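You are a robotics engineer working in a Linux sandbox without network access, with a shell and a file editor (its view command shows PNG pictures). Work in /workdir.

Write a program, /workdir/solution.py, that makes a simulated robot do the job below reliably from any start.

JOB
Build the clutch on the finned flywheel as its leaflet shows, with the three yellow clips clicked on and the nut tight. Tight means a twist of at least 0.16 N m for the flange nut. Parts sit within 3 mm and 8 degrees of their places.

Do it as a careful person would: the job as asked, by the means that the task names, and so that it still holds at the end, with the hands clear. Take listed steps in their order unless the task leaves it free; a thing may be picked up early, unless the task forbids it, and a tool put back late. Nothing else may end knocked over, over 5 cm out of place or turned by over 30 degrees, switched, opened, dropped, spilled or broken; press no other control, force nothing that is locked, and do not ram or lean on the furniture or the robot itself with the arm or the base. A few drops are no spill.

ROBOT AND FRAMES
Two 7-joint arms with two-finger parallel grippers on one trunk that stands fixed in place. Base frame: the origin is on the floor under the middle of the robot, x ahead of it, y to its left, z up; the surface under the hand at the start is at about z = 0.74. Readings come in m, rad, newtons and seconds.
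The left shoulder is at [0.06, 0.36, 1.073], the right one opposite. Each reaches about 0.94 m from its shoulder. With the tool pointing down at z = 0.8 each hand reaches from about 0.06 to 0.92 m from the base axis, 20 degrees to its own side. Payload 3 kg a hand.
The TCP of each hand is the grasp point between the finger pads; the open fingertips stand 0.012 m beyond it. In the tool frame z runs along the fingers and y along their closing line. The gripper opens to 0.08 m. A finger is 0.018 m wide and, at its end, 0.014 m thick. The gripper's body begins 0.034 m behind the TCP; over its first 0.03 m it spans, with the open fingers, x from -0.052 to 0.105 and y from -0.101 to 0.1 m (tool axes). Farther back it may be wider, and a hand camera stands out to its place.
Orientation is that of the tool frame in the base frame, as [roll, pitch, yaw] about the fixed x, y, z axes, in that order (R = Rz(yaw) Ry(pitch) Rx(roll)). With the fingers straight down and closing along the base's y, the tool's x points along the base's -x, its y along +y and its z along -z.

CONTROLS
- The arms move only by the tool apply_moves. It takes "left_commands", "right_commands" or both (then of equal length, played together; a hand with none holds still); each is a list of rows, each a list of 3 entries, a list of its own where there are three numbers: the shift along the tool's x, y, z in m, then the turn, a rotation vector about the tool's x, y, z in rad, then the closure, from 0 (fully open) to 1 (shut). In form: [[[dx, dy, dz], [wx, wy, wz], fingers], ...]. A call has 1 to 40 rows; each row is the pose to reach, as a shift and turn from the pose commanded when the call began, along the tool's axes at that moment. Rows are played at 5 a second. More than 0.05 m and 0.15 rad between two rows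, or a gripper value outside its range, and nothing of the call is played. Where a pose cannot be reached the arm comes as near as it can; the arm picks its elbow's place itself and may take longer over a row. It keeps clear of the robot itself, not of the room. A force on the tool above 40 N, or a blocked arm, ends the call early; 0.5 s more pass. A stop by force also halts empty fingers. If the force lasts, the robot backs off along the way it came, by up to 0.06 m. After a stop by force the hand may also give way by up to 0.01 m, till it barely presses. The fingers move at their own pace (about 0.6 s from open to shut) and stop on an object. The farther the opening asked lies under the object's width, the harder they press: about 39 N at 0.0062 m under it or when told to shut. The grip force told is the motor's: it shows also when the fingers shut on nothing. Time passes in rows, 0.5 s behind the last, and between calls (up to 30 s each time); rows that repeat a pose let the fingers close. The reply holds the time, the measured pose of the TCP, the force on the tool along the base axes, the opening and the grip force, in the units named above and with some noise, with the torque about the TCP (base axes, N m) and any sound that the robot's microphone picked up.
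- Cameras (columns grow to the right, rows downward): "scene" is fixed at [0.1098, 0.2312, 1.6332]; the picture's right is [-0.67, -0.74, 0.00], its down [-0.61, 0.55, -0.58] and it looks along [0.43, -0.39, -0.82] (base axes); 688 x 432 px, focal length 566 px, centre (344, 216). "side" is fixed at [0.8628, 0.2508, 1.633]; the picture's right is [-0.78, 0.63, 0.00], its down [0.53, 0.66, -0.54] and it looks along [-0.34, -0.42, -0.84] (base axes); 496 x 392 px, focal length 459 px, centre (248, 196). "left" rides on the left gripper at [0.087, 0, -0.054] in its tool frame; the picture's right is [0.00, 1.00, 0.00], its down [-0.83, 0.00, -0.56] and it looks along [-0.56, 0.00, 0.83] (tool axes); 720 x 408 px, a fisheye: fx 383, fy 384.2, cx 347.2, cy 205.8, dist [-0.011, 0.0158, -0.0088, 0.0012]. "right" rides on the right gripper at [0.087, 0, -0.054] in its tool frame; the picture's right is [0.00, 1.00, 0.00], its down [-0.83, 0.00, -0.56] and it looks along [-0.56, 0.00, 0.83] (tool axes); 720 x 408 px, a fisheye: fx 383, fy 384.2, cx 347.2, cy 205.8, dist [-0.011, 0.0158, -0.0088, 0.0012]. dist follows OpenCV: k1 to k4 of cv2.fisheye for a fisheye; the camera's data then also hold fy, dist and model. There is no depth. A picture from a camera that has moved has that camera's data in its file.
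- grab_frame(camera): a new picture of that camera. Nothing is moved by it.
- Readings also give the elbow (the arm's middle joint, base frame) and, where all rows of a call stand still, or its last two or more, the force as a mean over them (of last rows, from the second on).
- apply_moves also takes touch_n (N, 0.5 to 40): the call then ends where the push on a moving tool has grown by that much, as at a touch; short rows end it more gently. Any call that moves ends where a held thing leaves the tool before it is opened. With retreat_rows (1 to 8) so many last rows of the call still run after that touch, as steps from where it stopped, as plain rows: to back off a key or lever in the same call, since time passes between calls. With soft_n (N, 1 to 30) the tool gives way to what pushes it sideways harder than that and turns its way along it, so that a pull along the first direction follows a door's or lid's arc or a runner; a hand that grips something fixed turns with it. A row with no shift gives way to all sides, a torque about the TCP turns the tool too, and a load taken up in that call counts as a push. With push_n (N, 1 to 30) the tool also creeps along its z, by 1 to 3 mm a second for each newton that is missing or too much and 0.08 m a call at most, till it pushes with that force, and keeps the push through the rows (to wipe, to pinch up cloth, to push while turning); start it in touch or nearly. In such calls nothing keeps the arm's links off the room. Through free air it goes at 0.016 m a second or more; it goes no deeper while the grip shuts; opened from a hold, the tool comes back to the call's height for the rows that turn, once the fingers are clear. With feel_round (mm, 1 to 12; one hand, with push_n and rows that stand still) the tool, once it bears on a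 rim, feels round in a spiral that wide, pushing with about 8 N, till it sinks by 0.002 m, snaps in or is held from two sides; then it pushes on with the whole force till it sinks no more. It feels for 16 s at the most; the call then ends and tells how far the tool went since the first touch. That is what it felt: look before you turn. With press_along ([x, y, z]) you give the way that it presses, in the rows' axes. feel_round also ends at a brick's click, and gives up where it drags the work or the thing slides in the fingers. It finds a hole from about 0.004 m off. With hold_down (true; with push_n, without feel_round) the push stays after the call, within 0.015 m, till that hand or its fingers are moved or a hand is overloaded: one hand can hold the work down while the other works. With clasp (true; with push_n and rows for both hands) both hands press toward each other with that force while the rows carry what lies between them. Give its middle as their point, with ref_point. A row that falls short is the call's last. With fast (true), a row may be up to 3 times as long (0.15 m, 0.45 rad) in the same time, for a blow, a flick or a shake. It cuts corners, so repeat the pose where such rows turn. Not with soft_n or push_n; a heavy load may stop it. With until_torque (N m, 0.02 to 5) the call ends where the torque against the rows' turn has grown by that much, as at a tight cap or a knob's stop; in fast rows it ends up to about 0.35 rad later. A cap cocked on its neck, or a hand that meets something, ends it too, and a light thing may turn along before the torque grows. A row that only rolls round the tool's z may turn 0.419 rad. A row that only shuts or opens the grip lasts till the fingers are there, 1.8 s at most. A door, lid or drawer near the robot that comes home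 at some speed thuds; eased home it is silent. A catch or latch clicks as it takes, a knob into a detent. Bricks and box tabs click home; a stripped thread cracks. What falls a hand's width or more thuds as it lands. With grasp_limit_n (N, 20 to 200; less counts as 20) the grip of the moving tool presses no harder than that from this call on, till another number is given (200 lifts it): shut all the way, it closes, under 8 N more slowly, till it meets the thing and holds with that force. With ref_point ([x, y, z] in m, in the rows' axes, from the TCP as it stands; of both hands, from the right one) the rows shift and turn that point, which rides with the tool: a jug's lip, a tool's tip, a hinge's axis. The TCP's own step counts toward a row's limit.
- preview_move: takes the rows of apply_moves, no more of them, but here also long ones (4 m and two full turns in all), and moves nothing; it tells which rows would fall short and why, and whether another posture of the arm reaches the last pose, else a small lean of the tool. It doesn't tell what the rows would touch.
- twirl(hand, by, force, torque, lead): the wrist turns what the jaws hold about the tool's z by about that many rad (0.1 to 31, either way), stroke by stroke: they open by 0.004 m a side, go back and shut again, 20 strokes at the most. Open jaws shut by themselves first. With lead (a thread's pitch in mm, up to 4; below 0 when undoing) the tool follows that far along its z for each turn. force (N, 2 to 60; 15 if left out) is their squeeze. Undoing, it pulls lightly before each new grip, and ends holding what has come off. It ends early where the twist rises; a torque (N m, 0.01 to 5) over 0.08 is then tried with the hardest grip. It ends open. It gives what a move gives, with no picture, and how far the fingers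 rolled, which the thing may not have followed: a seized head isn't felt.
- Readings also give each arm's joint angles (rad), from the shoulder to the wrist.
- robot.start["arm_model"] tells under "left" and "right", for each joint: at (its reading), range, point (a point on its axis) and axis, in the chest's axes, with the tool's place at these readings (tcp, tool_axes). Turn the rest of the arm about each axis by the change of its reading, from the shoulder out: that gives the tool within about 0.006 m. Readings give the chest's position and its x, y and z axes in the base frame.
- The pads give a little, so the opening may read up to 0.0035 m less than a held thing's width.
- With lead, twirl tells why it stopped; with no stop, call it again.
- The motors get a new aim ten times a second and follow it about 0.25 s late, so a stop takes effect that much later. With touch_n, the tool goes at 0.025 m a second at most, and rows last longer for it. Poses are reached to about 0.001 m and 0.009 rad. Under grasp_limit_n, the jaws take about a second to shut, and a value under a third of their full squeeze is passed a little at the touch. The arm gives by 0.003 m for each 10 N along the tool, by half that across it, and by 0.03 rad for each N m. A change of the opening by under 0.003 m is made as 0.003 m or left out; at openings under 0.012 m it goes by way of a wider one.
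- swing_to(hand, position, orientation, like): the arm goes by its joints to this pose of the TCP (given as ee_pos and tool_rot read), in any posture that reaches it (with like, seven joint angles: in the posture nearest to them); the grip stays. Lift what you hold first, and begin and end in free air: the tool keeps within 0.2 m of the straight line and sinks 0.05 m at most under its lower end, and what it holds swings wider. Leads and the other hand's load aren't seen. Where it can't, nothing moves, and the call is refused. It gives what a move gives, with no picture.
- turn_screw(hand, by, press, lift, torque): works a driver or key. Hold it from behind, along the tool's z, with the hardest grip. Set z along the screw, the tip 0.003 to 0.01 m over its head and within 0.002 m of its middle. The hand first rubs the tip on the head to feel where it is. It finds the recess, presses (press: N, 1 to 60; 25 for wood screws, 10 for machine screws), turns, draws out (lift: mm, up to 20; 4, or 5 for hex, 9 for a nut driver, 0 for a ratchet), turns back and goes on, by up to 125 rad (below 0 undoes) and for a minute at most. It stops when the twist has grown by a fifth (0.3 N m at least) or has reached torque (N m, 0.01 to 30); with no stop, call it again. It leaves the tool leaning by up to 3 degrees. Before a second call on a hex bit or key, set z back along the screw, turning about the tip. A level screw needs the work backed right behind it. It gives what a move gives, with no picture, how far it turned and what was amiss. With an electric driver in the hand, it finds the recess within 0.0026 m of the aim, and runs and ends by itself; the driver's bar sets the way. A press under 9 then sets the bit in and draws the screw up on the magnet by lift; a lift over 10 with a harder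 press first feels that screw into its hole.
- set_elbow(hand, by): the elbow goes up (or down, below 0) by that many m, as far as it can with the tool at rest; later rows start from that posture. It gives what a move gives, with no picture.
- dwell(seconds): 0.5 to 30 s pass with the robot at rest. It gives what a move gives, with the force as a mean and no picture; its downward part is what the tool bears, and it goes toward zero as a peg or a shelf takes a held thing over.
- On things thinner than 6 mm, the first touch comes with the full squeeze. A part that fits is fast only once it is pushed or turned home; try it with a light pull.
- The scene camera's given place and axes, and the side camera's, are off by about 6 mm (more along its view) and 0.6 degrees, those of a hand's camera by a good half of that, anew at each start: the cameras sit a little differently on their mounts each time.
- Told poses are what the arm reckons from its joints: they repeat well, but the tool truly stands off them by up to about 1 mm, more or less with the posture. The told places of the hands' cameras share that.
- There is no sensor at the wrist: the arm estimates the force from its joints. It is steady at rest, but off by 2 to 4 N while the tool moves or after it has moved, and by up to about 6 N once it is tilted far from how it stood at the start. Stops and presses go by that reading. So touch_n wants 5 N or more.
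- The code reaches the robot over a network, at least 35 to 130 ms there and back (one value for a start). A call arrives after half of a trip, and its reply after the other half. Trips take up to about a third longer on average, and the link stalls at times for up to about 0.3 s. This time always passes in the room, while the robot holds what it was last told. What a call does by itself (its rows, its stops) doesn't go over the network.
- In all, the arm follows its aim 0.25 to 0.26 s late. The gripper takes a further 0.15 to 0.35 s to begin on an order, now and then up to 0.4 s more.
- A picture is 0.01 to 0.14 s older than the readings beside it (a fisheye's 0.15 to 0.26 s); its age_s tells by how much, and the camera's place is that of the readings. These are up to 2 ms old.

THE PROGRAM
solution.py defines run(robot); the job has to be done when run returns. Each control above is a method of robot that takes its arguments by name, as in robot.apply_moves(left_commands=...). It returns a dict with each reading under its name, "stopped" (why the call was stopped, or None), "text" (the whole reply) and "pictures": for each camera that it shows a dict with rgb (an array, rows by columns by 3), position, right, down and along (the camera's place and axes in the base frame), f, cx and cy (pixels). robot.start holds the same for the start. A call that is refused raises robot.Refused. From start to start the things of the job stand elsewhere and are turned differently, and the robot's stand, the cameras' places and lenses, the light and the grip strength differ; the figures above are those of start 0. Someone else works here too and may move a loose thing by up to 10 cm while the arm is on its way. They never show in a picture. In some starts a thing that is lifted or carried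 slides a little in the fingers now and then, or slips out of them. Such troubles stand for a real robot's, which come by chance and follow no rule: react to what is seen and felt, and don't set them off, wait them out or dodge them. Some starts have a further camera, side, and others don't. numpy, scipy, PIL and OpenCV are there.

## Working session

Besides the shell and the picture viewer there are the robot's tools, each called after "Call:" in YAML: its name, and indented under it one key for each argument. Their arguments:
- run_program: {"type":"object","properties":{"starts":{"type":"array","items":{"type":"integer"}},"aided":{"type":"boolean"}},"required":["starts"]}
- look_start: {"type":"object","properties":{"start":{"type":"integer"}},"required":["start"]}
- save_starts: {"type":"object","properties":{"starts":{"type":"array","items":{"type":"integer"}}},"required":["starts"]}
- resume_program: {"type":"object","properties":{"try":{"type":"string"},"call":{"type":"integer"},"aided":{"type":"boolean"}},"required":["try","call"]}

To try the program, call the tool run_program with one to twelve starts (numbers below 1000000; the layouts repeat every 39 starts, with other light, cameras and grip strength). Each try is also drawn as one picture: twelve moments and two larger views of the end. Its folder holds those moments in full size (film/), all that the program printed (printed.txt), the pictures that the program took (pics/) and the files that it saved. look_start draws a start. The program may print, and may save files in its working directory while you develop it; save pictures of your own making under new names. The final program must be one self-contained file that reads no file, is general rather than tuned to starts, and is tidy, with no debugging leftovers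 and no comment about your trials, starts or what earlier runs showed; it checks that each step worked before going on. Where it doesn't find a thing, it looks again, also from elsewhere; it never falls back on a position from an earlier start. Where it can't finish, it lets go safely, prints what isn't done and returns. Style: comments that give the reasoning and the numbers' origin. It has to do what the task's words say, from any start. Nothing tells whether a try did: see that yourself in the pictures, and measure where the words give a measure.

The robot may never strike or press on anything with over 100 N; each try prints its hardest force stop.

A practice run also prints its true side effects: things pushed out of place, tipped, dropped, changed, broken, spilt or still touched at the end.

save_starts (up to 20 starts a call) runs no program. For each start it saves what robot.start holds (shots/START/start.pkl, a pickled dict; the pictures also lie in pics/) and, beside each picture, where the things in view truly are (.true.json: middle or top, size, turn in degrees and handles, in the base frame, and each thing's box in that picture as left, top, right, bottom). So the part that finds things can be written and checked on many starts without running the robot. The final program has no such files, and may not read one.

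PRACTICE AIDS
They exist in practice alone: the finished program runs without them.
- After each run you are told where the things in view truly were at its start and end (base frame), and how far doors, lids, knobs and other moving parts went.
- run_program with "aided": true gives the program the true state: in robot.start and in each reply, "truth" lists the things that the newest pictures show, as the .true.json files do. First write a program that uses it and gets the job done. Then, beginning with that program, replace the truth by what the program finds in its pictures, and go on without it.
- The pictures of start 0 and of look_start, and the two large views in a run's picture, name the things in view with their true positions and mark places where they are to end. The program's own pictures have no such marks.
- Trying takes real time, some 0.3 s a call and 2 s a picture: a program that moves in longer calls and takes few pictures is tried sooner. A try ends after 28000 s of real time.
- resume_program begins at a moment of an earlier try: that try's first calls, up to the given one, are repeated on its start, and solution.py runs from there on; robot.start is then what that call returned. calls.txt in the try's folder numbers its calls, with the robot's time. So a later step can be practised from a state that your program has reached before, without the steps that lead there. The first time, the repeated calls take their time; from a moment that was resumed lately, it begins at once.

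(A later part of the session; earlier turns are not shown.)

```bash
cd /workdir && cat src/40_hand.py src/60_plan.py
```

```text
# ---------------------------------------------------------------------------
# The arms
# ---------------------------------------------------------------------------

STILL = ((0, 0, 0), (0, 0, 0))
REACH = 0.695           # shoulder to wrist; the arm is straight at 0.72


class Hand:
    def __init__(self, robot, side):
        self.robot, self.side = robot, side
        self.out = 1 if side == "left" else -1          # the way along y to its own side
        start = robot.start
        self.model = {k: np.array(v) for k, v in start["arm_model"][side].items()}
        self.chest = Pose(start["chest position"], np.array(start["chest axes"]).T)
        self.shoulder = self.chest(self.model["point"][0])
        self.snapped = False    # set when a snap is heard while this hand works
        self.read(start)
        self.told_mount = self.mount = self.pose.inverse() @ camera_pose(start["pictures"][side])
        self.yaw, self.lean = bearing(self.pose.axes[:, 1]) - np.pi / 2, 0.0
        self.closure = float(np.clip(1 - self.opening / WIDE, 0, 1))
        self.wood = None        # the table's colour to this hand's camera
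        self.load = None

    def read(self, reply):
        mine = lambda name: np.array(reply[f"{self.side}_{name}"], float)
        self.pose = Pose(mine("ee_pos"), Rotation.from_euler("xyz", mine("tool_rot")).as_matrix())
        self.opening, self.squeeze = float(mine("opening")), float(mine("grasp_force"))
        self.force, self.torque = mine("contact_force"), mine("torque")
        self.joints, self.elbow = mine("joint angles"), mine("elbow")
        self.stopped = reply["stopped"]
        self.snapped |= any(line.startswith("heard") and "snap" in line for line in reply["text"].splitlines())

    @property
    def pos(self):
        return self.pose.pos

    def look(self):
        """A picture is up to 0.26 s old, so the arm first rests for longer than that."""
        self.read(self.robot.dwell(seconds=0.5))
        return View(self, self.robot.grab_frame(camera=self.side)["pictures"][self.side])

    def play(self, rows, **options):
        rows = [[[float(v) for v in shift], [float(v) for v in turn], self.closure] for shift, turn in rows]
        self.read(self.robot.apply_moves(**{f"{self.side}_commands": rows}, **options))

    def follow(self, stances, **options):
        """Pass through these stances (position, yaw, lean), one in each row. False if it was stopped."""
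        for batch in (stances[i:i + 40] for i in range(0, len(stances), 40)):
            start = self.pose
            # What the tool stands off its nominal attitude is taken out on the way.
            slack = Rotation.from_matrix(tool_axes(self.yaw, self.lean).T @ start.axes).as_rotvec()
            turns = [start.axes.T @ tool_axes(yaw, lean) @ spin(left * slack)
                     for (_, yaw, lean), left in zip(batch, np.linspace(1, 0, len(batch) + 1)[1:])]
            self.play([((stance[0] - start.pos) @ start.axes, Rotation.from_matrix(turn).as_rotvec())
                       for stance, turn in zip(batch, turns)], **options)
            _, self.yaw, self.lean = batch[-1]
            if self.stopped:
                self.take_attitude()
                return False
        return True

    def shares(self, length, yaw, lean, pace):
        """For each row of a move, the share of it that is then done. It eases in and out."""
        slack = Rotation.from_matrix(tool_axes(self.yaw, self.lean).T @ self.pose.axes).magnitude()
        angle = abs(yaw - self.yaw) + abs(lean - self.lean) + slack
        shares = np.linspace(0, 1, 1 + int(np.ceil(max(1, length / pace, angle / 0.11))))
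        return shares - 0.3 * np.sin(TURN * shares) / TURN

    def move(self, pos, yaw=None, lean=None, pace=0.02, **options):
        """Go straight to a stance; pace is the mean length of a row. False if it was stopped."""
        start = self.pos, self.yaw, self.lean
        end = pos, self.yaw if yaw is None else yaw, self.lean if lean is None else lean
        return self.follow([[a + share * (b - a) for a, b in zip(start, end)]
                            for share in self.shares(np.linalg.norm(pos - self.pos), *end[1:], pace)[1:]], **options)

    def roll(self, angle, sink=0.0, step=0.35, wait=0, **options):
        """Turn the upright tool clockwise, as seen from above, and go down by sink meanwhile."""
        shares = np.linspace(0, 1, 2 + int(abs(angle) / step))[1:]
        self.play([STILL] * wait + [((0, 0, s * sink), (0, 0, s * angle)) for s in shares], **options)
        self.take_attitude()

    def take_attitude(self):
        """Take yaw and lean from the readings; a lean within the arm's accuracy counts as none."""
        ahead = bearing(self.pose.axes[:, 1]) - np.pi / 2
        self.yaw = self.wound(ahead, self.pos)
        self.lean = np.round(np.arcsin(self.pose.axes[:, 2] @ heading(ahead)) / 0.05) * 0.05

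    def chain(self, joints):
        """The tool's pose at these joint angles, and each joint's axis and a point on it."""
        frame, axes, points = self.chest, [], []
        for turn, axis, point in zip(joints - self.model["at"], self.model["axis"], self.model["point"]):
            axes.append(frame.axes @ axis)
            points.append(frame(point))
            frame = frame @ Pose(point, spin(turn * axis)) @ Pose(-point)
        return frame @ Pose(self.model["tcp"], self.model["tool_axes"].T), np.array(axes), np.array(points)

    def toward(self, joints, pos, yaw, lean, free=1):
        """Joint angles that are nearer to this stance, by the least motion of the free joints."""
        tool, axes, points = self.chain(joints)
        miss = np.r_[pos - tool.pos, Rotation.from_matrix(tool_axes(yaw, lean) @ tool.axes.T).as_rotvec()]
        effect = np.c_[np.cross(axes, tool.pos - points), axes].T * free
        return joints + np.clip(np.linalg.lstsq(effect, miss, rcond=0.01)[0], -0.4, 0.4)

    def posture(self, pos, yaw, lean):
        """Joint angles for this stance with the upper arm untwisted, which keeps the elbow on top."""
        ahead = bearing(pos - self.shoulder)
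        joints = np.array([-self.out * ahead, 0.4, 0, 2.0, 0, 0.75, -self.out * (ahead - yaw)])
        for _ in range(10):
            joints = self.toward(joints, pos, yaw, lean, free=(1, 1, 0, 1, 1, 1, 1))
        return np.clip(joints, *self.model["range"].T)

    def elbow_stays_in(self, stances):
        """In rows all joints share a turn of the tool, which swings the elbow by 30 mm for each rad.

        The wall stands 0.17 m beside the shoulder and the forearm takes 0.11 m of that.
        """
        joints, most = self.joints, max(self.out * (self.elbow[1] - self.shoulder[1]), 0.035) + 5 * MM
        for stance in stances:
            joints = self.toward(joints, *stance)
            if self.out * (self.chain(joints)[2][3, 1] - self.shoulder[1]) > most:
                return False
        return True

    def swing(self, pos, yaw, lean):
        """Go by the joints. Over many straight moves the elbow would wander, and a wall stands close beside it."""
        try:
            self.read(self.robot.swing_to(
                hand=self.side, position=pos.tolist(), like=self.posture(pos, yaw, lean).tolist(),
                orientation=Rotation.from_matrix(tool_axes(yaw, lean)).as_euler("xyz").tolist()))
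        except self.robot.Refused:
            self.move(pos, yaw, lean)
        self.take_attitude()

    def settle(self, pos):
        """Take out the last half millimetre that friction in the joints leaves."""
        for _ in range(2):
            if apart(pos, self.pos) > 0.4 * MM:
                self.play([(0.7 * (pos - self.pos) @ self.pose.axes, STILL[1])])

    def press(self, force, rows, **options):
        self.play([STILL] * rows, push_n=force, **options)

    def ease(self):
        """Take a push off again: the arm gives 0.3 mm for each newton."""
        self.play([((0, 0, -0.3 * MM * max(self.force[2], 0)), STILL[1])] * 2)

    def set_jaws(self, opening):
        self.closure = float(np.clip(1 - opening / WIDE, 0, 1))
        self.play([STILL] * 3)
        if self.stopped:        # a fingertip that catches on an edge halts them, and the hand then gives way
            self.play([STILL] * 3)

    def mid_yaw(self, pos):
        """The yaw at which the last joint is in the middle of its range."""
        return bearing(pos - self.shoulder) + self.out * self.model["range"][6].mean()

    def wound(self, yaw, pos):
        """The yaw, give or take whole turns, that lies nearest to that."""
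        return self.mid_yaw(pos) + wrap(yaw - self.mid_yaw(pos))

    def yaw_range(self, pos):
        """The yaws that keep the last joint 0.2 rad off its stops."""
        half = np.ptp(self.model["range"][6]) / 2 - 0.2
        return self.mid_yaw(pos) - half, self.mid_yaw(pos) + half

    def reaches(self, pos, yaw, lean):
        """A slow but full test, for steep leans, at which the wrist's joints come to their stops."""
        return np.linalg.norm(self.chain(self.posture(pos, yaw, lean))[0].pos - pos) < 2 * MM

    def wrist(self, tool):
        """The wrist's centre lies 0.21 m behind the TCP and 0.088 m aside, toward the shoulder."""
        back = tool((0, 0, -0.21))
        aside = (self.shoulder - back) @ tool.axes * (1, 1, 0)
        return back + 0.088 * tool.axes @ aside / np.linalg.norm(aside)

    def stretch(self, pos, yaw, lean=0.0):
        """How far the wrist is from the shoulder; without end if the yaw is out of range."""
        low, high = self.yaw_range(pos)
        if not low <= yaw <= high:
            return np.inf
        return np.linalg.norm(self.wrist(Pose(pos, tool_axes(yaw, lean))) - self.shoulder)

    def room(self, points, tool, opening):
        """How near the hand and wrist come to any of these points, 30 mm counting as ample."""
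        points = points[np.linalg.norm(points - tool((0, 0, -0.15)), axis=1) < 0.25]
        p = tool.inverse()(points) / MM
        p[:, 1] = abs(p[:, 1])
        half = opening / 2 / MM
        boxes = [((-9, 0, -6), (9, half + 14, 12)),          # fingers and what they close over
                 ((-11, 0, -34), (11, half + 27, -6)),       # their roots
                 ((-52, 0, -110), (40, 101, -34)),           # body
                 ((40, 0, -64), (105, 35, -34)),             # camera
                 ((40, 0, -110), (125, 35, -64))]
        gaps = [np.linalg.norm(np.maximum(np.maximum(low - p, p - high), 0), axis=1) for low, high in boxes]
        gaps.append(np.hypot(np.maximum(np.hypot(p[:, 0], p[:, 1]) - 65, 0), np.maximum(p[:, 2] + 110, 0)))
        gaps.append(np.linalg.norm(points - self.wrist(tool), axis=1) / MM - 90)
        return np.min(gaps, initial=30) * MM


# ---------------------------------------------------------------------------
# Choosing grips and places
# ---------------------------------------------------------------------------

ALL_ROUND = np.arange(24) * TURN / 24
# Leaning gains reach, or room at a wall. Beyond 0.3 rad the camera would meet the table.
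LEANS = (0.0, 0.15, -0.15, 0.3, -0.3, -0.45, -0.6)
# With the fingertips 2 mm over the table, the camera stays 5 mm clear of it at the one and the body at the other.
LEAN_RANGE = (-0.82, 0.4)

# A shoe is held end to end, from its pivot boss to the far corner of its lining:
# only there do the fingers fit in between its neighbours on the flywheel.
SHOE_GRIP = (20.6, 17.05, 5.5)

SEATS = {
    SHIM: [Pose(np.append(p, DISC_TOP) * MM) for p in PIVOTS],
    SHOE: [Pose.flat((DISC_TOP + SHIM_THICK) * MM * UP, a) for a in THIRDS],
    CLIP: [Pose(np.append(p, 33.8) * MM) for p in PIVOTS],
    BUSH: [Pose(COLLAR_TOP * MM * UP)],
    DRUM: [Pose(DRUM_SEAT * MM * UP)],
    NUT: [Pose(62 * MM * UP)],
}


class Hold:
    """A way to hold a part, in its own frame and in mm.

    point    where the middle between the fingertips goes
    turns    the tool's yaws that it allows
    feel     the fingertips first touch what the part lies on
    final    the part can go onto the flywheel when held so
    rights   the change of the tool's lean that would bring a fallen part upright
    """

    def __init__(self, point, turns, opening, width, feel=False, final=True, cost=0, rights=0.0):
        self.point, self.opening, self.width = np.array(point) * MM, opening * MM, width * MM
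        self.turns, self.feel, self.final, self.cost, self.rights = turns, feel, final, cost, rights


def fallen_holds(bench, part):
    """The jaws close along a level line across the part, so that a change of lean rolls it toward upright."""
    shape, axis = part.shape, part.pose.axes[:, 2]
    centre, width = {SHIM: ((0, 0, 0.8), 16.8), SHOE: (SHOE_GRIP, 51.5), CLIP: ((0, 0, 4.3), 13.7),
                     BUSH: ((0, 0, 10), 27.7), DRUM: ((0, 0, 33), 34), NUT: ((0, 0, 4), 26.9)}[shape]

    def point(centre):
        there = part.pose(np.array(centre) * MM)
        return (np.append(there[:2], max(there[2] - 7 * MM, bench.level + 1.5 * MM)) - part.pose.pos) / MM

    if shape is SHOE:
        yaws = bearing(part.pose.axes @ heading(SHOE_TURN + np.pi / 2)) + np.array([0.5, -0.5]) * np.pi
    else:
        yaws = ALL_ROUND if part.pose.tilt > 2.9 else bearing(axis) + np.array([0, np.pi])
    # A part on its head is always rolled away from the camera. The last quarter of the way it falls by itself.
    ways = [Hold(point(centre), [yaw], width + 10, width, final=False,
                 rights=0.72 * (wrap(np.arctan2(axis @ heading(yaw), axis[2]) + 0.25) - 0.25)) for yaw in yaws]
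    if abs(axis[2]) < 0.4:
        # Failing that, it is held by its faces and moved to where there is more room.
        length = shape.height / MM
        ways.append(Hold(point(shape.middle / MM + length / 2 * UP), bearing(axis) + np.array([0.5, -0.5]) * np.pi,
                         length + 14, length, final=False, cost=60))
    return ways


def rack_holds(bench, shim):
    ends, off, flat = bench.rack.yaw + np.array([0, np.pi]), bench.off_rib(shim.middle), shim.pose.tilt < 0.1
    if flat and abs(off) < 7:
        # It overhangs its rib, so the fingertips can go below it if they close along the rack.
        return [Hold((0, 0, -2), ends + np.pi / 2, 24, 16.8), Hold((0, 0, 0), ends, 22, 16.8, feel=True, cost=2)]
    # Between the ribs the jaws close across the rack, 1.5 mm clear of the nearest rib.
    shift = np.sign(off) * max(15.5 - abs(off), 0) * heading(bench.rack.yaw)
    return [Hold(shift - 2 * (not flat) * UP, ends, 22, 16.8, feel=flat, final=flat)]


def holds(bench, part):
    """The heights keep the gripper's body, 46 mm above the fingertips, off the stud once a part is seated."""
    if part is bench.flywheel:
        if bench.count_seated(BUSH):
            return [Hold((0, 0, 63), ALL_ROUND, 24, 8)]
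        return [Hold((0, 0, 44), ALL_ROUND, 26, 11.8)]
    if bench.racked(part):
        return rack_holds(bench, part)
    if part.fallen:
        return fallen_holds(bench, part)
    return {
        SHIM: [Hold((0, 0, 0), ALL_ROUND, 24, 16.8, feel=True)],
        SHOE: [Hold(SHOE_GRIP, SHOE_TURN + np.array([0, np.pi]), 60, 51.5),
               Hold(26.4 * heading(0.8) + 4 * UP, 0.8 + np.array([1, -1]) * np.pi / 2, 34, 21.8, final=False)],
        CLIP: [Hold((0, 0, 2.5), ALL_ROUND, 24, 13.7)],
        BUSH: [Hold((0, 0, 18), ALL_ROUND, 36, 21.5)],
        # The drum would swivel between the pads when pushed; fingertips on its web keep it level.
        DRUM: [Hold((0, 0, DRUM_WEB), ALL_ROUND, 44, 34, feel=True)],
        NUT: [Hold((0, 0, 5), np.pi / 2 + np.arange(6) * TURN / 6, 34, 19)],
    }[part.shape]


def effort(hand, obstacles, pos, yaw, lean, opening):
    """How ill a pose suits the hand; without end if it is out of reach or leaves under 3 mm of room."""
    stretch = hand.stretch(pos, yaw, lean)
    if stretch > REACH:
        return np.inf
    room = hand.room(obstacles, Pose(pos, tool_axes(yaw, lean)), opening)
    if room < 3 * MM:
        return np.inf
    return (3 * (1 - room / 0.03) ** 2 + 4 * abs(lean) + 30 * max(stretch - 0.67, 0)
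            + 0.1 * abs(yaw - bearing(pos - hand.shoulder)))


class Grip:
    """A hold as one hand takes it."""

    def __init__(self, hand, hold, turn, lean, aside):
        self.hand, self.hold, self.turn, self.lean = hand, hold, turn, lean
        self.aside = aside              # how far from the middle of the pads the part is taken
        self.last_lean = np.clip(lean + hold.rights, *LEAN_RANGE)      # the lean at which it is put down

    def stance(self, part):
        """Position, yaw and lean of the tool."""
        tips = Pose.flat(part.pose.pos, part.yaw)(self.hold.point)
        yaw = self.hand.wound(part.yaw + self.turn, tips)
        # A leaning finger takes the part 4 mm from its low corner, which stays at the hold's height.
        # A part that is to be rolled is taken nearer the middle, as the other corner will be the low one.
        inset = (8 if self.hold.rights else 4) * MM
        pad = ((9 * MM - inset) * np.sign(self.lean) + self.aside, 0, TIP)
        return tips + inset * abs(np.sin(self.lean)) * UP - tool_axes(yaw, self.lean) @ pad, yaw, self.lean


def grips(bench, part, hands, leans, without=None):
    """All grips that are possible where the part lies, as (effort, grip), best first."""
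    racked = bench.racked(part)
    obstacles = bench.obstacles(part, without, bench.rack if racked else None)
    # A part that is narrower than a finger and touches something else can only be taken by the pads' edge.
    asides = (0, 5.5 * MM, -5.5 * MM) if part.shape in (SHIM, CLIP) and not racked else (0,)
    if part.fallen and not racked and len(leans) > 1:
        leans = (*leans, LEAN_RANGE[1])
    tries = [Grip(hand, hold, turn, lean, aside) for hand in hands for hold in holds(bench, part)
             for turn in hold.turns for lean in leans for aside in (asides[:1] if lean else asides)]
    rated = []
    for grip in tries:
        pos, yaw, lean = grip.stance(part)
        failed = sum(hand is grip.hand and apart(pos, p) < 0.02 and abs(yaw - y) < 0.6 for hand, p, y in bench.mishaps)
        cost = grip.hold.cost + 2 * failed + 2.5 * bool(grip.aside)
        if grip.hold.rights:
            cost += 25 * abs(lean + grip.hold.rights - grip.last_lean) + 5 * abs(grip.last_lean)
        rated.append((cost + effort(grip.hand, obstacles, pos, yaw, lean, grip.hold.opening), grip))
    return sorted((pair for pair in rated if pair[0] < np.inf), key=lambda pair: pair[0])


def viewpoints(bench, hand, place):
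    """Up to three stances from which the hand's camera sees a place, each from another side."""
    tries = [(place + 0.11 * UP - back * heading(yaw), hand.wound(yaw, place), lean)
             for yaw in ALL_ROUND for back, lean in ((0, 0.0), (-0.03, -0.3), (0.07, 0.3))]
    rated = [(effort(hand, bench.fixtures, *stance, WIDE), stance) for stance in tries]
    stances = []
    for cost, stance in sorted(rated, key=lambda pair: pair[0]):
        if cost < np.inf and all(abs(wrap(stance[1] - other[1])) > 1.2 for other in stances):
            stances.append(stance)
    return sorted(stances[:3], key=lambda stance: stance[1])


def in_the_way(bench, part, hands):
    """The neighbour that keeps the hands from a part, if there is one."""
    if not grips(bench, part, hands, LEANS):
        for other in sorted([bench.flywheel] + bench.loose, key=lambda p: apart(p.middle, part.middle))[1:4]:
            if grips(bench, part, hands, LEANS, other):
                return other


def seat_yaw(bench, shape, seat, grip):
    """The best yaw of the tool over a seat, as (effort, yaw)."""
    hand, target = grip.hand, bench.flywheel.pose @ seat
    if shape is SHOE:
        # With the camera outside the ring of pins, the shaft hides nothing.
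        tries = [(0.3 * (grip.turn == SHOE_TURN), target.yaw + grip.turn)]
    elif shape in (SHIM, CLIP):
        inward = bearing(bench.flywheel.middle - target.pos)
        tries = [(abs(off), inward + off) for off in (0, 0.3, -0.3, 0.6, -0.6)]
    elif shape is NUT:
        tries = [(0, hand.mid_yaw(target.pos) + STROKE / 2)]
    else:
        tries = [(0, bearing(target.pos - hand.shoulder))]
    tries = [(cost, hand.wound(yaw, target.pos)) for cost, yaw in tries]
    return min((cost if hand.stretch(target.pos + 0.045 * UP, yaw) < np.inf else np.inf, yaw) for cost, yaw in tries)


def straight_on(bench, part, hand):
    """The best (grip, seat) with which this hand takes the part right onto the flywheel, or None."""
    taken = [seat for shape, seat in bench.seated if shape is part.shape]
    free = [seat for seat in SEATS[part.shape]
            if not any(apart(seat(part.shape.middle), other(part.shape.middle)) < 0.01 for other in taken)]
    plans = [(cost + seat_yaw(bench, part.shape, seat, grip)[0], grip, seat)
             for cost, grip in grips(bench, part, [hand], [0.0]) if grip.hold.final for seat in free]
    best = min(plans, key=lambda plan: plan[0], default=[np.inf])
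    return best[1:] if best[0] < np.inf else None


def low_way(bench, hand, pos, yaw, lean):
    """Stances that take the hand's load to above pos, 10 mm over what is in the way; None if there is no room.

    The way leads round the flywheel. A part that slips then falls a short way, and beside the work.
    """
    load, shape = hand.load, hand.load.part.shape
    track = np.linspace(hand.pos, pos, 400) * (1, 1, 0)
    if load.part is not bench.flywheel:
        off = track - bench.flywheel.middle * (1, 1, 0)
        radii = np.linalg.norm(off, axis=1)
        track += off * np.maximum(min(radii[0], radii[-1], beside_flywheel(shape)) / radii - 1, 0)[:, None]
    lengths = np.append(0, np.cumsum(np.linalg.norm(np.diff(track, axis=0), axis=1)))
    shares = hand.shares(lengths[-1], yaw, lean, 0.02)
    points = np.array([np.interp(shares * lengths[-1], lengths, column) for column in track.T]).T
    stances = list(zip(points, hand.yaw + shares * (yaw - hand.yaw), hand.lean + shares * (lean - hand.lean)))
    obstacles = bench.obstacles(load.part)
    enough = min([8 * MM] + [hand.room(bench.fixtures, tool, hand.opening) - MM
                             for tool in (hand.pose, Pose(pos, tool_axes(yaw, lean)))])
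    for point, *attitude in stances:
        axes = tool_axes(*attitude)
        near = np.linalg.norm((obstacles - point - axes @ load.held(shape.middle))[:, :2], axis=1) < shape.radius + 0.015
        point[2] = obstacles[near, 2].max(initial=bench.level) + 0.01 + load.hang(attitude[1])
        while hand.room(obstacles, Pose(point, axes), hand.opening) < enough and point[2] < bench.level + 0.2:
            point[2] += 5 * MM
        if point[2] >= bench.level + 0.2 or hand.stretch(point, *attitude) > REACH + 5 * MM or enough < 2 * MM:
            return None
    # Each row also clears what its neighbours have to. There is no dip on the way, and no climb of over 15 mm a row.
    heights = ndimage.maximum_filter1d(points[:, 2], 3)
    heights = np.minimum(np.maximum.accumulate(heights), np.maximum.accumulate(heights[::-1])[::-1])
    heights[[0, -1]] = np.maximum(heights[[0, -1]], (hand.pos[2], pos[2]))
    rows = np.arange(len(heights))
    points[:, 2] = (heights - 0.015 * abs(rows - rows[:, None])).max(axis=1)
    return stances if hand.elbow_stays_in(stances) else None


def beside_flywheel(shape):
    """The distance from the flywheel's middle at which a part would fall 10 mm clear of it."""
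    return DISC.radius + shape.radius + 0.01


def can_work(bench, hand, place):
    """Whether the hand can stand upright over any pin, turned any way, with the flywheel at this place."""
    pos = place + 0.042 * UP
    return (hand.stretch(pos, hand.mid_yaw(pos)) < REACH - 0.035
            and all(hand.room(bench.fixtures, Pose(pos - RING * MM * heading(yaw), tool_axes(yaw)), WIDE) > 8 * MM
                    for yaw in ALL_ROUND[::2]))


def free_places(bench, part, near):
    """Places on the bare table for this part, those with room all round and near the given point first."""
    others = bench.obstacles(part)
    room = spatial.KDTree(others[:, :2]).query(bench.bare[:, :2])[0] - part.shape.radius
    # A fallen part may have to be rolled once more, with the camera down beside it.
    ample = 0.025 if part is bench.flywheel else 0.13 if part.fallen else 0.045
    cost = np.linalg.norm((bench.bare - near)[:, :2], axis=1) + 8 * np.maximum(ample - room, 0)
    return [np.append(bench.bare[i, :2], bench.level) for i in np.argsort(cost) if room[i] > 0.012]
```

```bash
cd /workdir && sed -n 1,400p src/70_job.py
```

```text
# ---------------------------------------------------------------------------
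# Handling
# ---------------------------------------------------------------------------

class Load:
    """A part in the fingers; held is its pose in the tool frame."""

    def __init__(self, part, grip, held):
        self.part, self.grip, self.held, self.width = part, grip, held, grip.hand.opening

    def hang(self, lean):
        """How far the part, the fingertips, or (with 3 mm to spare) the gripper's body reach below the TCP."""
        points = np.vstack([Part(self.part.shape, self.held).rims(), box((-9, 9), (0,), (12,)), box((-55,), (0,), (-32,))])
        return -(points @ tool_axes(0.0, lean)[2]).min()

    def tcp_for(self, place, yaw, lean=0.0, point=(0, 0, 0)):
        """Where the TCP has to be for this point of the part to be at that place."""
        return place - tool_axes(yaw, lean) @ self.held(point)


def back_to(height, pos, yaw, lean):
    """The point at this height on the tool's axis."""
    axis = tool_axes(yaw, lean)[:, 2]
    return pos + axis * (height - pos[2]) / axis[2]


class Handler:
    """Looks for parts, takes them, carries them and puts them down."""

    def __init__(self, robot):
        self.hands = [Hand(robot, side) for side in ("left", "right")]
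        self.bench = Bench()
        self.attempt = None         # the grip that is being tried, as in Bench.mishaps
        self.last_held = np.array([0.6, 0.0, TABLE])      # where a hand last had a part

    def free_height(self, hand):
        """The TCP's height at which the fingers and their load pass 16 mm over the stud, or a nut on its tip."""
        top = STUD_TOP + NUT_TOP * self.bench.count_seated(DRUM)
        return self.bench.level + (top + 16) * MM + (hand.load.hang(hand.lean) if hand.load else TIP)

    def go(self, hand, pos, yaw=None, lean=None, **options):
        # After a push the hand stands off the pose that it was sent to, which a second move takes out.
        if hand.move(pos, yaw, lean, **options) and np.linalg.norm(hand.pos - pos) > 3 * MM:
            hand.move(pos, **options)
        self.check(hand, pos)

    def check(self, hand, pos):
        self.check_load(hand)
        if hand.stopped or np.linalg.norm(hand.pos - pos) > 6 * MM:
            raise Trouble(f"the {hand.side} hand did not get where it was sent")

    def check_load(self, hand):
        if hand.load:
            self.last_held = hand.pos
        if hand.load and hand.opening < hand.load.width - 3.5 * MM:
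            name, hand.load = hand.load.part.shape.name, None
            raise Trouble(f"the {name} has left the fingers")

    def rise(self, hand, height=None):
        height = height or self.free_height(hand)
        if hand.pos[2] < height - 3 * MM:
            self.go(hand, back_to(height, hand.pos, hand.yaw, hand.lean))

    def route(self, hand, end):
        """Stances that lead to this one, and whether they leave enough room.

        Where turning on the way would be tight, the hand turns upright on the spot.
        """
        hub = np.append(hand.shoulder[:2] + (0.45, -0.2 * hand.out), max(hand.pos[2], end[0][2]))
        routes = [[end]] + [[(at, np.clip(yaw, *hand.yaw_range(at)), 0.0) for yaw in (hand.yaw, end[1])] + [end]
                            for at in (hand.pos, end[0], hub)]

        def room(tool):
            return min(hand.room(self.bench.fixtures, tool, hand.opening), tool.pos[2] - self.free_height(hand) + 0.02)

        def least_room(route):
            postures = [hand.joints] + [hand.posture(*stance) for stance in route]
            return (min(room(hand.chain(joints)[0]) for leg in zip(postures, postures[1:])
                        for joints in np.linspace(*leg, 2 + int(abs(leg[1] - leg[0]).max() / 0.1)))
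                    - max(hand.stretch(*stance) > REACH for stance in route))

        # No route has more room than its ends.
        enough = min(0.015, room(hand.pose) - 2 * MM, room(Pose(end[0], tool_axes(*end[1:]))) - 2 * MM)
        route = next((route for route in routes if least_room(route) >= enough), None)
        return route or max(routes, key=least_room), bool(route)

    def travel(self, hand, pos, yaw, lean=0.0):
        """Go up, across and, if pos is lower than the free height, stop above it."""
        end = (back_to(max(self.free_height(hand), pos[2]), pos, yaw, lean), yaw, lean)
        # A swing that untwists the arm sags by up to 40 mm, so it may have to begin higher.
        for lift in (0, 0.04, 0.08):
            self.rise(hand, self.free_height(hand) + lift)
            route, roomy = self.route(hand, end)
            if roomy:
                break
        for stance in route:
            if np.linalg.norm(stance[0] - hand.pos) > 2 * MM or abs(stance[1] - hand.yaw) + abs(stance[2] - hand.lean) > 0.03:
                hand.swing(*stance)
                self.check(hand, stance[0])

    def carry(self, hand, pos, yaw, lean=0.0):
        """Take the load to above pos on the low way. False, with no move made, if there is none."""
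        way = low_way(self.bench, hand, pos, yaw, lean)
        if way:
            if way[0][0][2] > hand.pos[2] + 2 * MM:
                self.go(hand, way[0][0], pace=0.012)
            hand.follow(way[1:])
            self.check(hand, way[-1][0])
        return bool(way)

    def park(self, hand):
        pos = np.array([0.38, 0.36 * hand.out, self.bench.level + 0.31])
        if np.linalg.norm(hand.pos - pos) > 0.02:
            self.travel(hand, pos, 0.0)

    def use(self, hand):
        for other in self.hands:
            if other is not hand:
                self.park(other)

    def survey(self, again=False):
        """Picture the whole table from 0.25 m up, in three rows, and find everything anew.

        To look again, rows are added in between and farther out, as far as the last survey showed room for them.
        """
        bench, views = self.bench, []
        for hand, rows, extra in zip(self.hands, ((0.17,), (-0.35, -0.09)), ((0.04, 0.3), (-0.44, -0.22))):
            self.use(hand)
            hand.set_jaws(WIDE)
            mine, xs = [], [0.37, 0.51, 0.64, 0.77]
            for y in sorted(rows + extra * again):
                for x in xs:
                    pos = np.array([x + 0.05 * (y in extra), y, bench.level + 0.25])
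                    if y in rows or hand.stretch(pos, 0.0) < REACH and hand.room(bench.fixtures, Pose(pos, tool_axes(0.0)), WIDE) > 0.015:
                        self.travel(hand, pos, 0.0)
                        mine.append(hand.look())
                xs.reverse()
            if hand.wood is None:
                find_pads(hand, mine[0])
                hand.wood = np.median(np.vstack([view.chroma[view.clear > 0] for view in mine]), axis=0) @ (1, 1j)
            views += mine
        bench.take_in(views)

    def look_at_shims(self):
        """Picture the shims closely from two sides, which tells how each lies. The rack is found by them."""
        bench = self.bench
        shims = sorted((part for part in bench.loose if part.shape is SHIM), key=lambda part: part.middle[1])
        while shims:
            centre = np.append(shims[len(shims) // 2].middle[:2], bench.level)
            hand = min(self.hands, key=lambda h: apart(h.shoulder, centre) - 0.1 * (h.side == "right"))
            self.use(hand)
            yaw, views = bearing(centre - hand.shoulder), []
            for aside in (0.035, -0.035):
                self.travel(hand, centre + 0.13 * UP + aside * heading(yaw + np.pi / 2), yaw)
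                views.append(hand.look())
            bench.rack = bench.rack or find_rack(views, centre)
            for shim in [shim for shim in shims if apart(shim.middle, centre) < 0.075]:
                shims.remove(shim)
                shim.pose = bench.find_rest(views, shim)

    def locate(self, view, part, least=0.5):
        """Measure an upright part that should be within 15 mm of where it was seen last. False if it is not there."""
        shape, starts = part.shape, [part.pose]
        for _, pose in search(view, shape, part.middle, 0.015, max(0.4 * MM, shape.radius / 70), 2):
            if shape.period:
                starts.append(Pose.flat(pose.pos, part.yaw + wrap(pose.yaw - part.yaw, shape.period)))
            else:
                starts.append(Pose(pose.pos, part.pose.axes))
        if part is self.bench.flywheel:
            starts += [turn_to_match([view], shape, start) for start in starts]
        pose = max((fit([view], shape, start, on_table(shape)) for start in starts), key=lambda p: match([view], shape, p))
        # Glare can wash a colour out, so a very good match is believed without it.
        if match([view], shape, pose) < (least if coloured(view, shape, pose) else 0.85):
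            return False
        part.pose = stand_clip([view], pose.pos) if shape is CLIP else pose
        return True

    def locate_flywheel(self, view):
        flywheel = self.bench.flywheel
        # The drum hides much of the flywheel, and is then the better mark.
        drum = Part(DRUM, Pose(flywheel.middle + DRUM_SEAT * MM * UP))
        if self.bench.count_seated(BUSH) and self.locate(view, drum):
            flywheel.pose.pos[:2] = drum.middle[:2]
        if not self.locate(view, flywheel):
            raise Trouble("the flywheel is not where it was")

    def study(self, place, shapes, but=None):
        """Picture a place from three sides. Returns a part of one of these shapes that lies near it, any way up, or None."""
        bench, place = self.bench, np.append(place[:2], self.bench.level)
        hand = max(self.hands, key=lambda h: len(viewpoints(bench, h, place)) - apart(h.shoulder, place))
        stances = viewpoints(bench, hand, place)
        if not stances:
            return None
        self.use(hand)
        hand.set_jaws(WIDE)
        views, others = [], [other for other in bench.parts() if other not in (but, bench.rack)]
        for stance in stances:
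            self.travel(hand, *stance)
            views.append(hand.look())
            for other in others:
                other.hide_in(views[-1])
        spots = odd_spots(views, place, 0.07, MM, others)[:2] or [place]
        part, merit = max((find_any_way(views, shape, spot) for shape in shapes for spot in spots),
                          key=lambda found: found[1])
        # The right shape scores 0.6 or more, a wrong one under 0.4.
        return part if merit > 0.5 else None

    def find_again(self, part):
        found = self.study(part.middle, [part.shape], part)
        if not found:
            self.bench.ghosts.append((part.shape, part.middle))
            raise Trouble(f"the {part.shape.name} is not where it was")
        part.pose, axis = found.pose, found.pose.axes[:, 2]
        # The ends of a lying clip look alike. If it was put down lying, it still points the same way.
        if part.shape is CLIP and abs(axis[2]) < 0.5 and axis @ part.axis < 0:
            part.pose = part.pose @ CLIP_FLIPPED

    def find_fallen(self):
        """Study the places where something unknown lies, for as long as a part is missing."""
        bench, studied = self.bench, []
        for spot in sorted(bench.spots, key=lambda spot: apart(spot, self.last_held)):
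            shapes = list(filter(bench.missing, KIT))
            if shapes and len(studied) < 6 and all(apart(spot, other) > 0.025 for other in studied):
                studied.append(spot)
                if part := self.study(spot, shapes):
                    bench.add(part)

    def examine(self, part, grip):
        """Hover over a part as for this grip, and measure it and its neighbours."""
        hand = grip.hand
        if part.fallen and not self.bench.racked(part):
            return          # it has just been studied
        self.use(hand)
        self.attempt = (hand, *grip.stance(part)[:2])
        self.travel(hand, *grip.stance(part))
        view = hand.look()
        for other in self.bench.loose:
            if other is not part and apart(other.middle, part.middle) < 0.09:
                pose = fit([view], other.shape, other.pose, on_table(other.shape), (10, 6, 3, 2))
                if match([view], other.shape, pose) > 0.7:
                    other.pose = pose
        if part is self.bench.flywheel:
            self.locate_flywheel(view)
        # An upright part shows 80 % of its edges or more, a shoe on its back still 60 %.
        elif not self.locate(view, part, 0.7):
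            self.find_again(part)

    def take(self, part, grip):
        """Grip a part, lift it by 15 mm and see how it sits."""
        hand, shape, hold = grip.hand, part.shape, grip.hold
        self.use(hand)
        hand.set_jaws(hold.opening)
        pos, yaw, lean = grip.stance(part)
        self.attempt = (hand, pos, yaw)
        if apart(back_to(hand.pos[2], pos, yaw, lean), hand.pos) > 0.01 or abs(yaw - hand.yaw) + abs(lean - hand.lean) > 0.1:
            self.travel(hand, pos, yaw, lean)
        # The last picture is taken with the fingertips still 12 mm or more above the part.
        low = max(part.rims()[:, 2].max() + 0.012 + TIP, pos[2] + 0.03)
        self.go(hand, back_to(low, pos, yaw, lean), yaw, lean)
        view = hand.look()
        part.pose = fit([view], shape, part.pose, on_table(shape))
        if match([view], shape, part.pose) < 0.4:
            raise Trouble(f"the {shape.name} is not where it was")
        pos, yaw, lean = grip.stance(part)
        self.go(hand, back_to(low - 0.008, pos, yaw, lean), yaw, lean)
        if hold.feel:
            self.go(hand, back_to(pos[2] + 3 * MM, pos, yaw, lean), pace=0.004, touch_n=8)
            if hand.move(pos - 4 * MM * UP, pace=0.0006, touch_n=5):
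                raise Trouble(f"the fingertips did not touch down beside the {shape.name}")
        else:
            self.go(hand, pos, pace=0.004, touch_n=8)
        hand.set_jaws(0.0)
        # The pads give by up to 3.5 mm. On a fallen part they may miss its flange, which is 8 mm wider than the rest.
        if not max(hold.width - (10 if part.fallen else 4) * MM, hold.width / 2) < hand.opening < hold.width + 3 * MM:
            raise Trouble(f"the jaws closed to {hand.opening / MM:.1f} mm on the {shape.name}")
        held = hand.pose.inverse() @ part.pose
        held.pos[1] -= (hand.pose.inverse()(Pose.flat(part.pose.pos, part.yaw)(hold.point)))[1]   # the jaws centre it
        hand.load, self.attempt = Load(part, grip, held), None
        self.go(hand, back_to(hand.pos[2] + 0.015, hand.pos, hand.yaw, lean), pace=0.005)
        self.measure_load(hand, hand.look())

    def measure_load(self, hand, view):
        """See how the load sits. It may have slid along the pads, and swivelled between them."""
        load = hand.load
        shape, doubt = load.part.shape, spread(1, 1, 0.03, 0.05 * bool(load.part.shape.period))
        slides = [Pose((x * MM, 0, z * MM), spin((0, pitch, 0)))
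                  for x in (-6, -3, 0, 3, 6) for z in (-3, 0, 3, 6) for pitch in (-0.2, 0, 0.2)]
        poses = [fit([view], shape, view.tool @ slide @ load.held, doubt) for slide in [Pose()] + slides]
        # Unless another pose fits clearly better, it sits as it did.
        pose = max(poses, key=lambda p: match([view], shape, p) + 0.12 * (p is poses[0]))
        load.held = view.tool.inverse() @ pose
        Part(shape, pose).hide_in(view)

    def put_down(self, hand, near, suits=lambda part: True):
        """Set the load on the bare table, at a place and turn that suit what is to follow."""
        load, lean = hand.load, hand.load.grip.last_lean
        part, shape = load.part, load.part.shape
        obstacles, opening, hang = self.bench.obstacles(part), load.grip.hold.opening, load.hang(lean)
        for place in free_places(self.bench, part, near)[:1500:3]:
            tries = []
            for yaw in ALL_ROUND[::2]:
                yaw = hand.wound(yaw, place)
                pos = np.append(load.tcp_for(place, yaw, lean, shape.middle)[:2], place[2] + hang)
                tries.append((effort(hand, obstacles, pos, yaw, lean, opening), pos, yaw))
            for cost, pos, yaw in sorted(tries, key=lambda t: t[0])[:3]:
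                turned = (Pose(pos, tool_axes(yaw, lean)) @ load.held).yaw if shape.period else 0.0
                part.pose = Pose.flat(place, turned) @ Pose(-shape.middle)
                if cost < np.inf and suits(part) and hand.reaches(pos, yaw, lean):
                    if not self.carry(hand, pos, yaw, lean):
                        self.travel(hand, pos, yaw, lean)
                        self.go(hand, back_to(pos[2] + 0.02, pos, yaw, lean), pace=0.015)
                    hand.move(pos - 0.5 * MM * UP, pace=0.003, touch_n=6)
                    self.check_load(hand)
                    part.axis = (hand.pose @ load.held).axes[:, 2]
                    self.release(hand, opening)
                    return
        raise Trouble(f"there is no free place for the {shape.name}")

    def release(self, hand, opening):
        hand.set_jaws(opening)
        hand.load = None
        self.rise(hand)


# ---------------------------------------------------------------------------
# The job
# ---------------------------------------------------------------------------

STROKE = 4 * TURN / 6           # four flats of the nut, well within the last joint's range
LEAD = 1.25 * MM / TURN         # the M8 stud's thread, per rad
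TIGHT = 0.16                    # N m, as asked
SLOPE = -0.9                    # the lean at which a loose part slides, even at a friction of 1
PATIENCE = 12                   # setbacks after which the job is given up


class Job(Handler):
    def __init__(self, robot):
        super().__init__(robot)
        self.worker, self.calibrated = None, []
        self.fetches = 0            # how often a part was moved since the last one was seated
        self.tipped = []            # the yaws toward which the flywheel has been tipped

    def build(self):
        """The leaflet's order: shims, shoes, clips, bush, drum, nut."""
        setbacks, ready = 0, False
        for shape, seats in SEATS.items():
            while self.bench.count_seated(shape) < len(seats):
                try:
                    if not ready:
                        self.prepare()
                        ready = True
                    if self.bench.pending:
                        self.make_sure(*self.bench.pending)
                    else:
                        self.mount(shape)
                except Trouble as trouble:
                    setbacks += 1
                    print(f"Setback {setbacks}: {trouble}.")
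                    if setbacks >= PATIENCE:
                        raise
                    self.bench.mishaps += [self.attempt] * bool(self.attempt)
                    self.let_go()
                    ready, self.attempt = False, None

    def let_go(self):
        """Put down what is held and draw the hands back."""
        for hand in self.hands:
            for _ in range(2):
                try:
                    if hand.load:
                        self.bench.note(pending=None)
                        self.put_down(hand, self.staging())
                except Trouble as trouble:
                    print(f"While putting down: {trouble}.")
            if hand.load:       # then it is set on whatever is below it
                hand.move(np.append(hand.pos[:2], self.bench.level + TIP), pace=0.005, touch_n=6)
                hand.load = None
            if hand.closure == 1:
                hand.set_jaws(hand.opening + 8 * MM)
            if hand.pos[2] < self.free_height(hand) - 3 * MM:
                hand.move(back_to(self.free_height(hand), hand.pos, hand.yaw, hand.lean), pace=0.015)

    def staging(self):
        """A point between the flywheel and the robot's middle, near which parts are put down."""
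        return (self.bench.flywheel.middle + (0.5, -0.1 if self.worker is self.hands[1] else 0.1, 0)) / 2

    def prepare(self):
        """Find everything, see that a hand can work all round the flywheel, and measure that closely."""
        bench = self.bench
        self.survey()
        if any(map(bench.missing, KIT)):
            self.survey(again=True)
        self.look_at_shims()
        self.find_fallen()
        flywheel = bench.flywheel
        by_nearness = sorted(self.hands, key=lambda h: apart(h.shoulder, flywheel.middle) - 0.1 * (h is self.worker))
        able = [hand for hand in by_nearness if can_work(bench, hand, flywheel.middle)]
        self.worker = hand = (able or by_nearness)[0]
```

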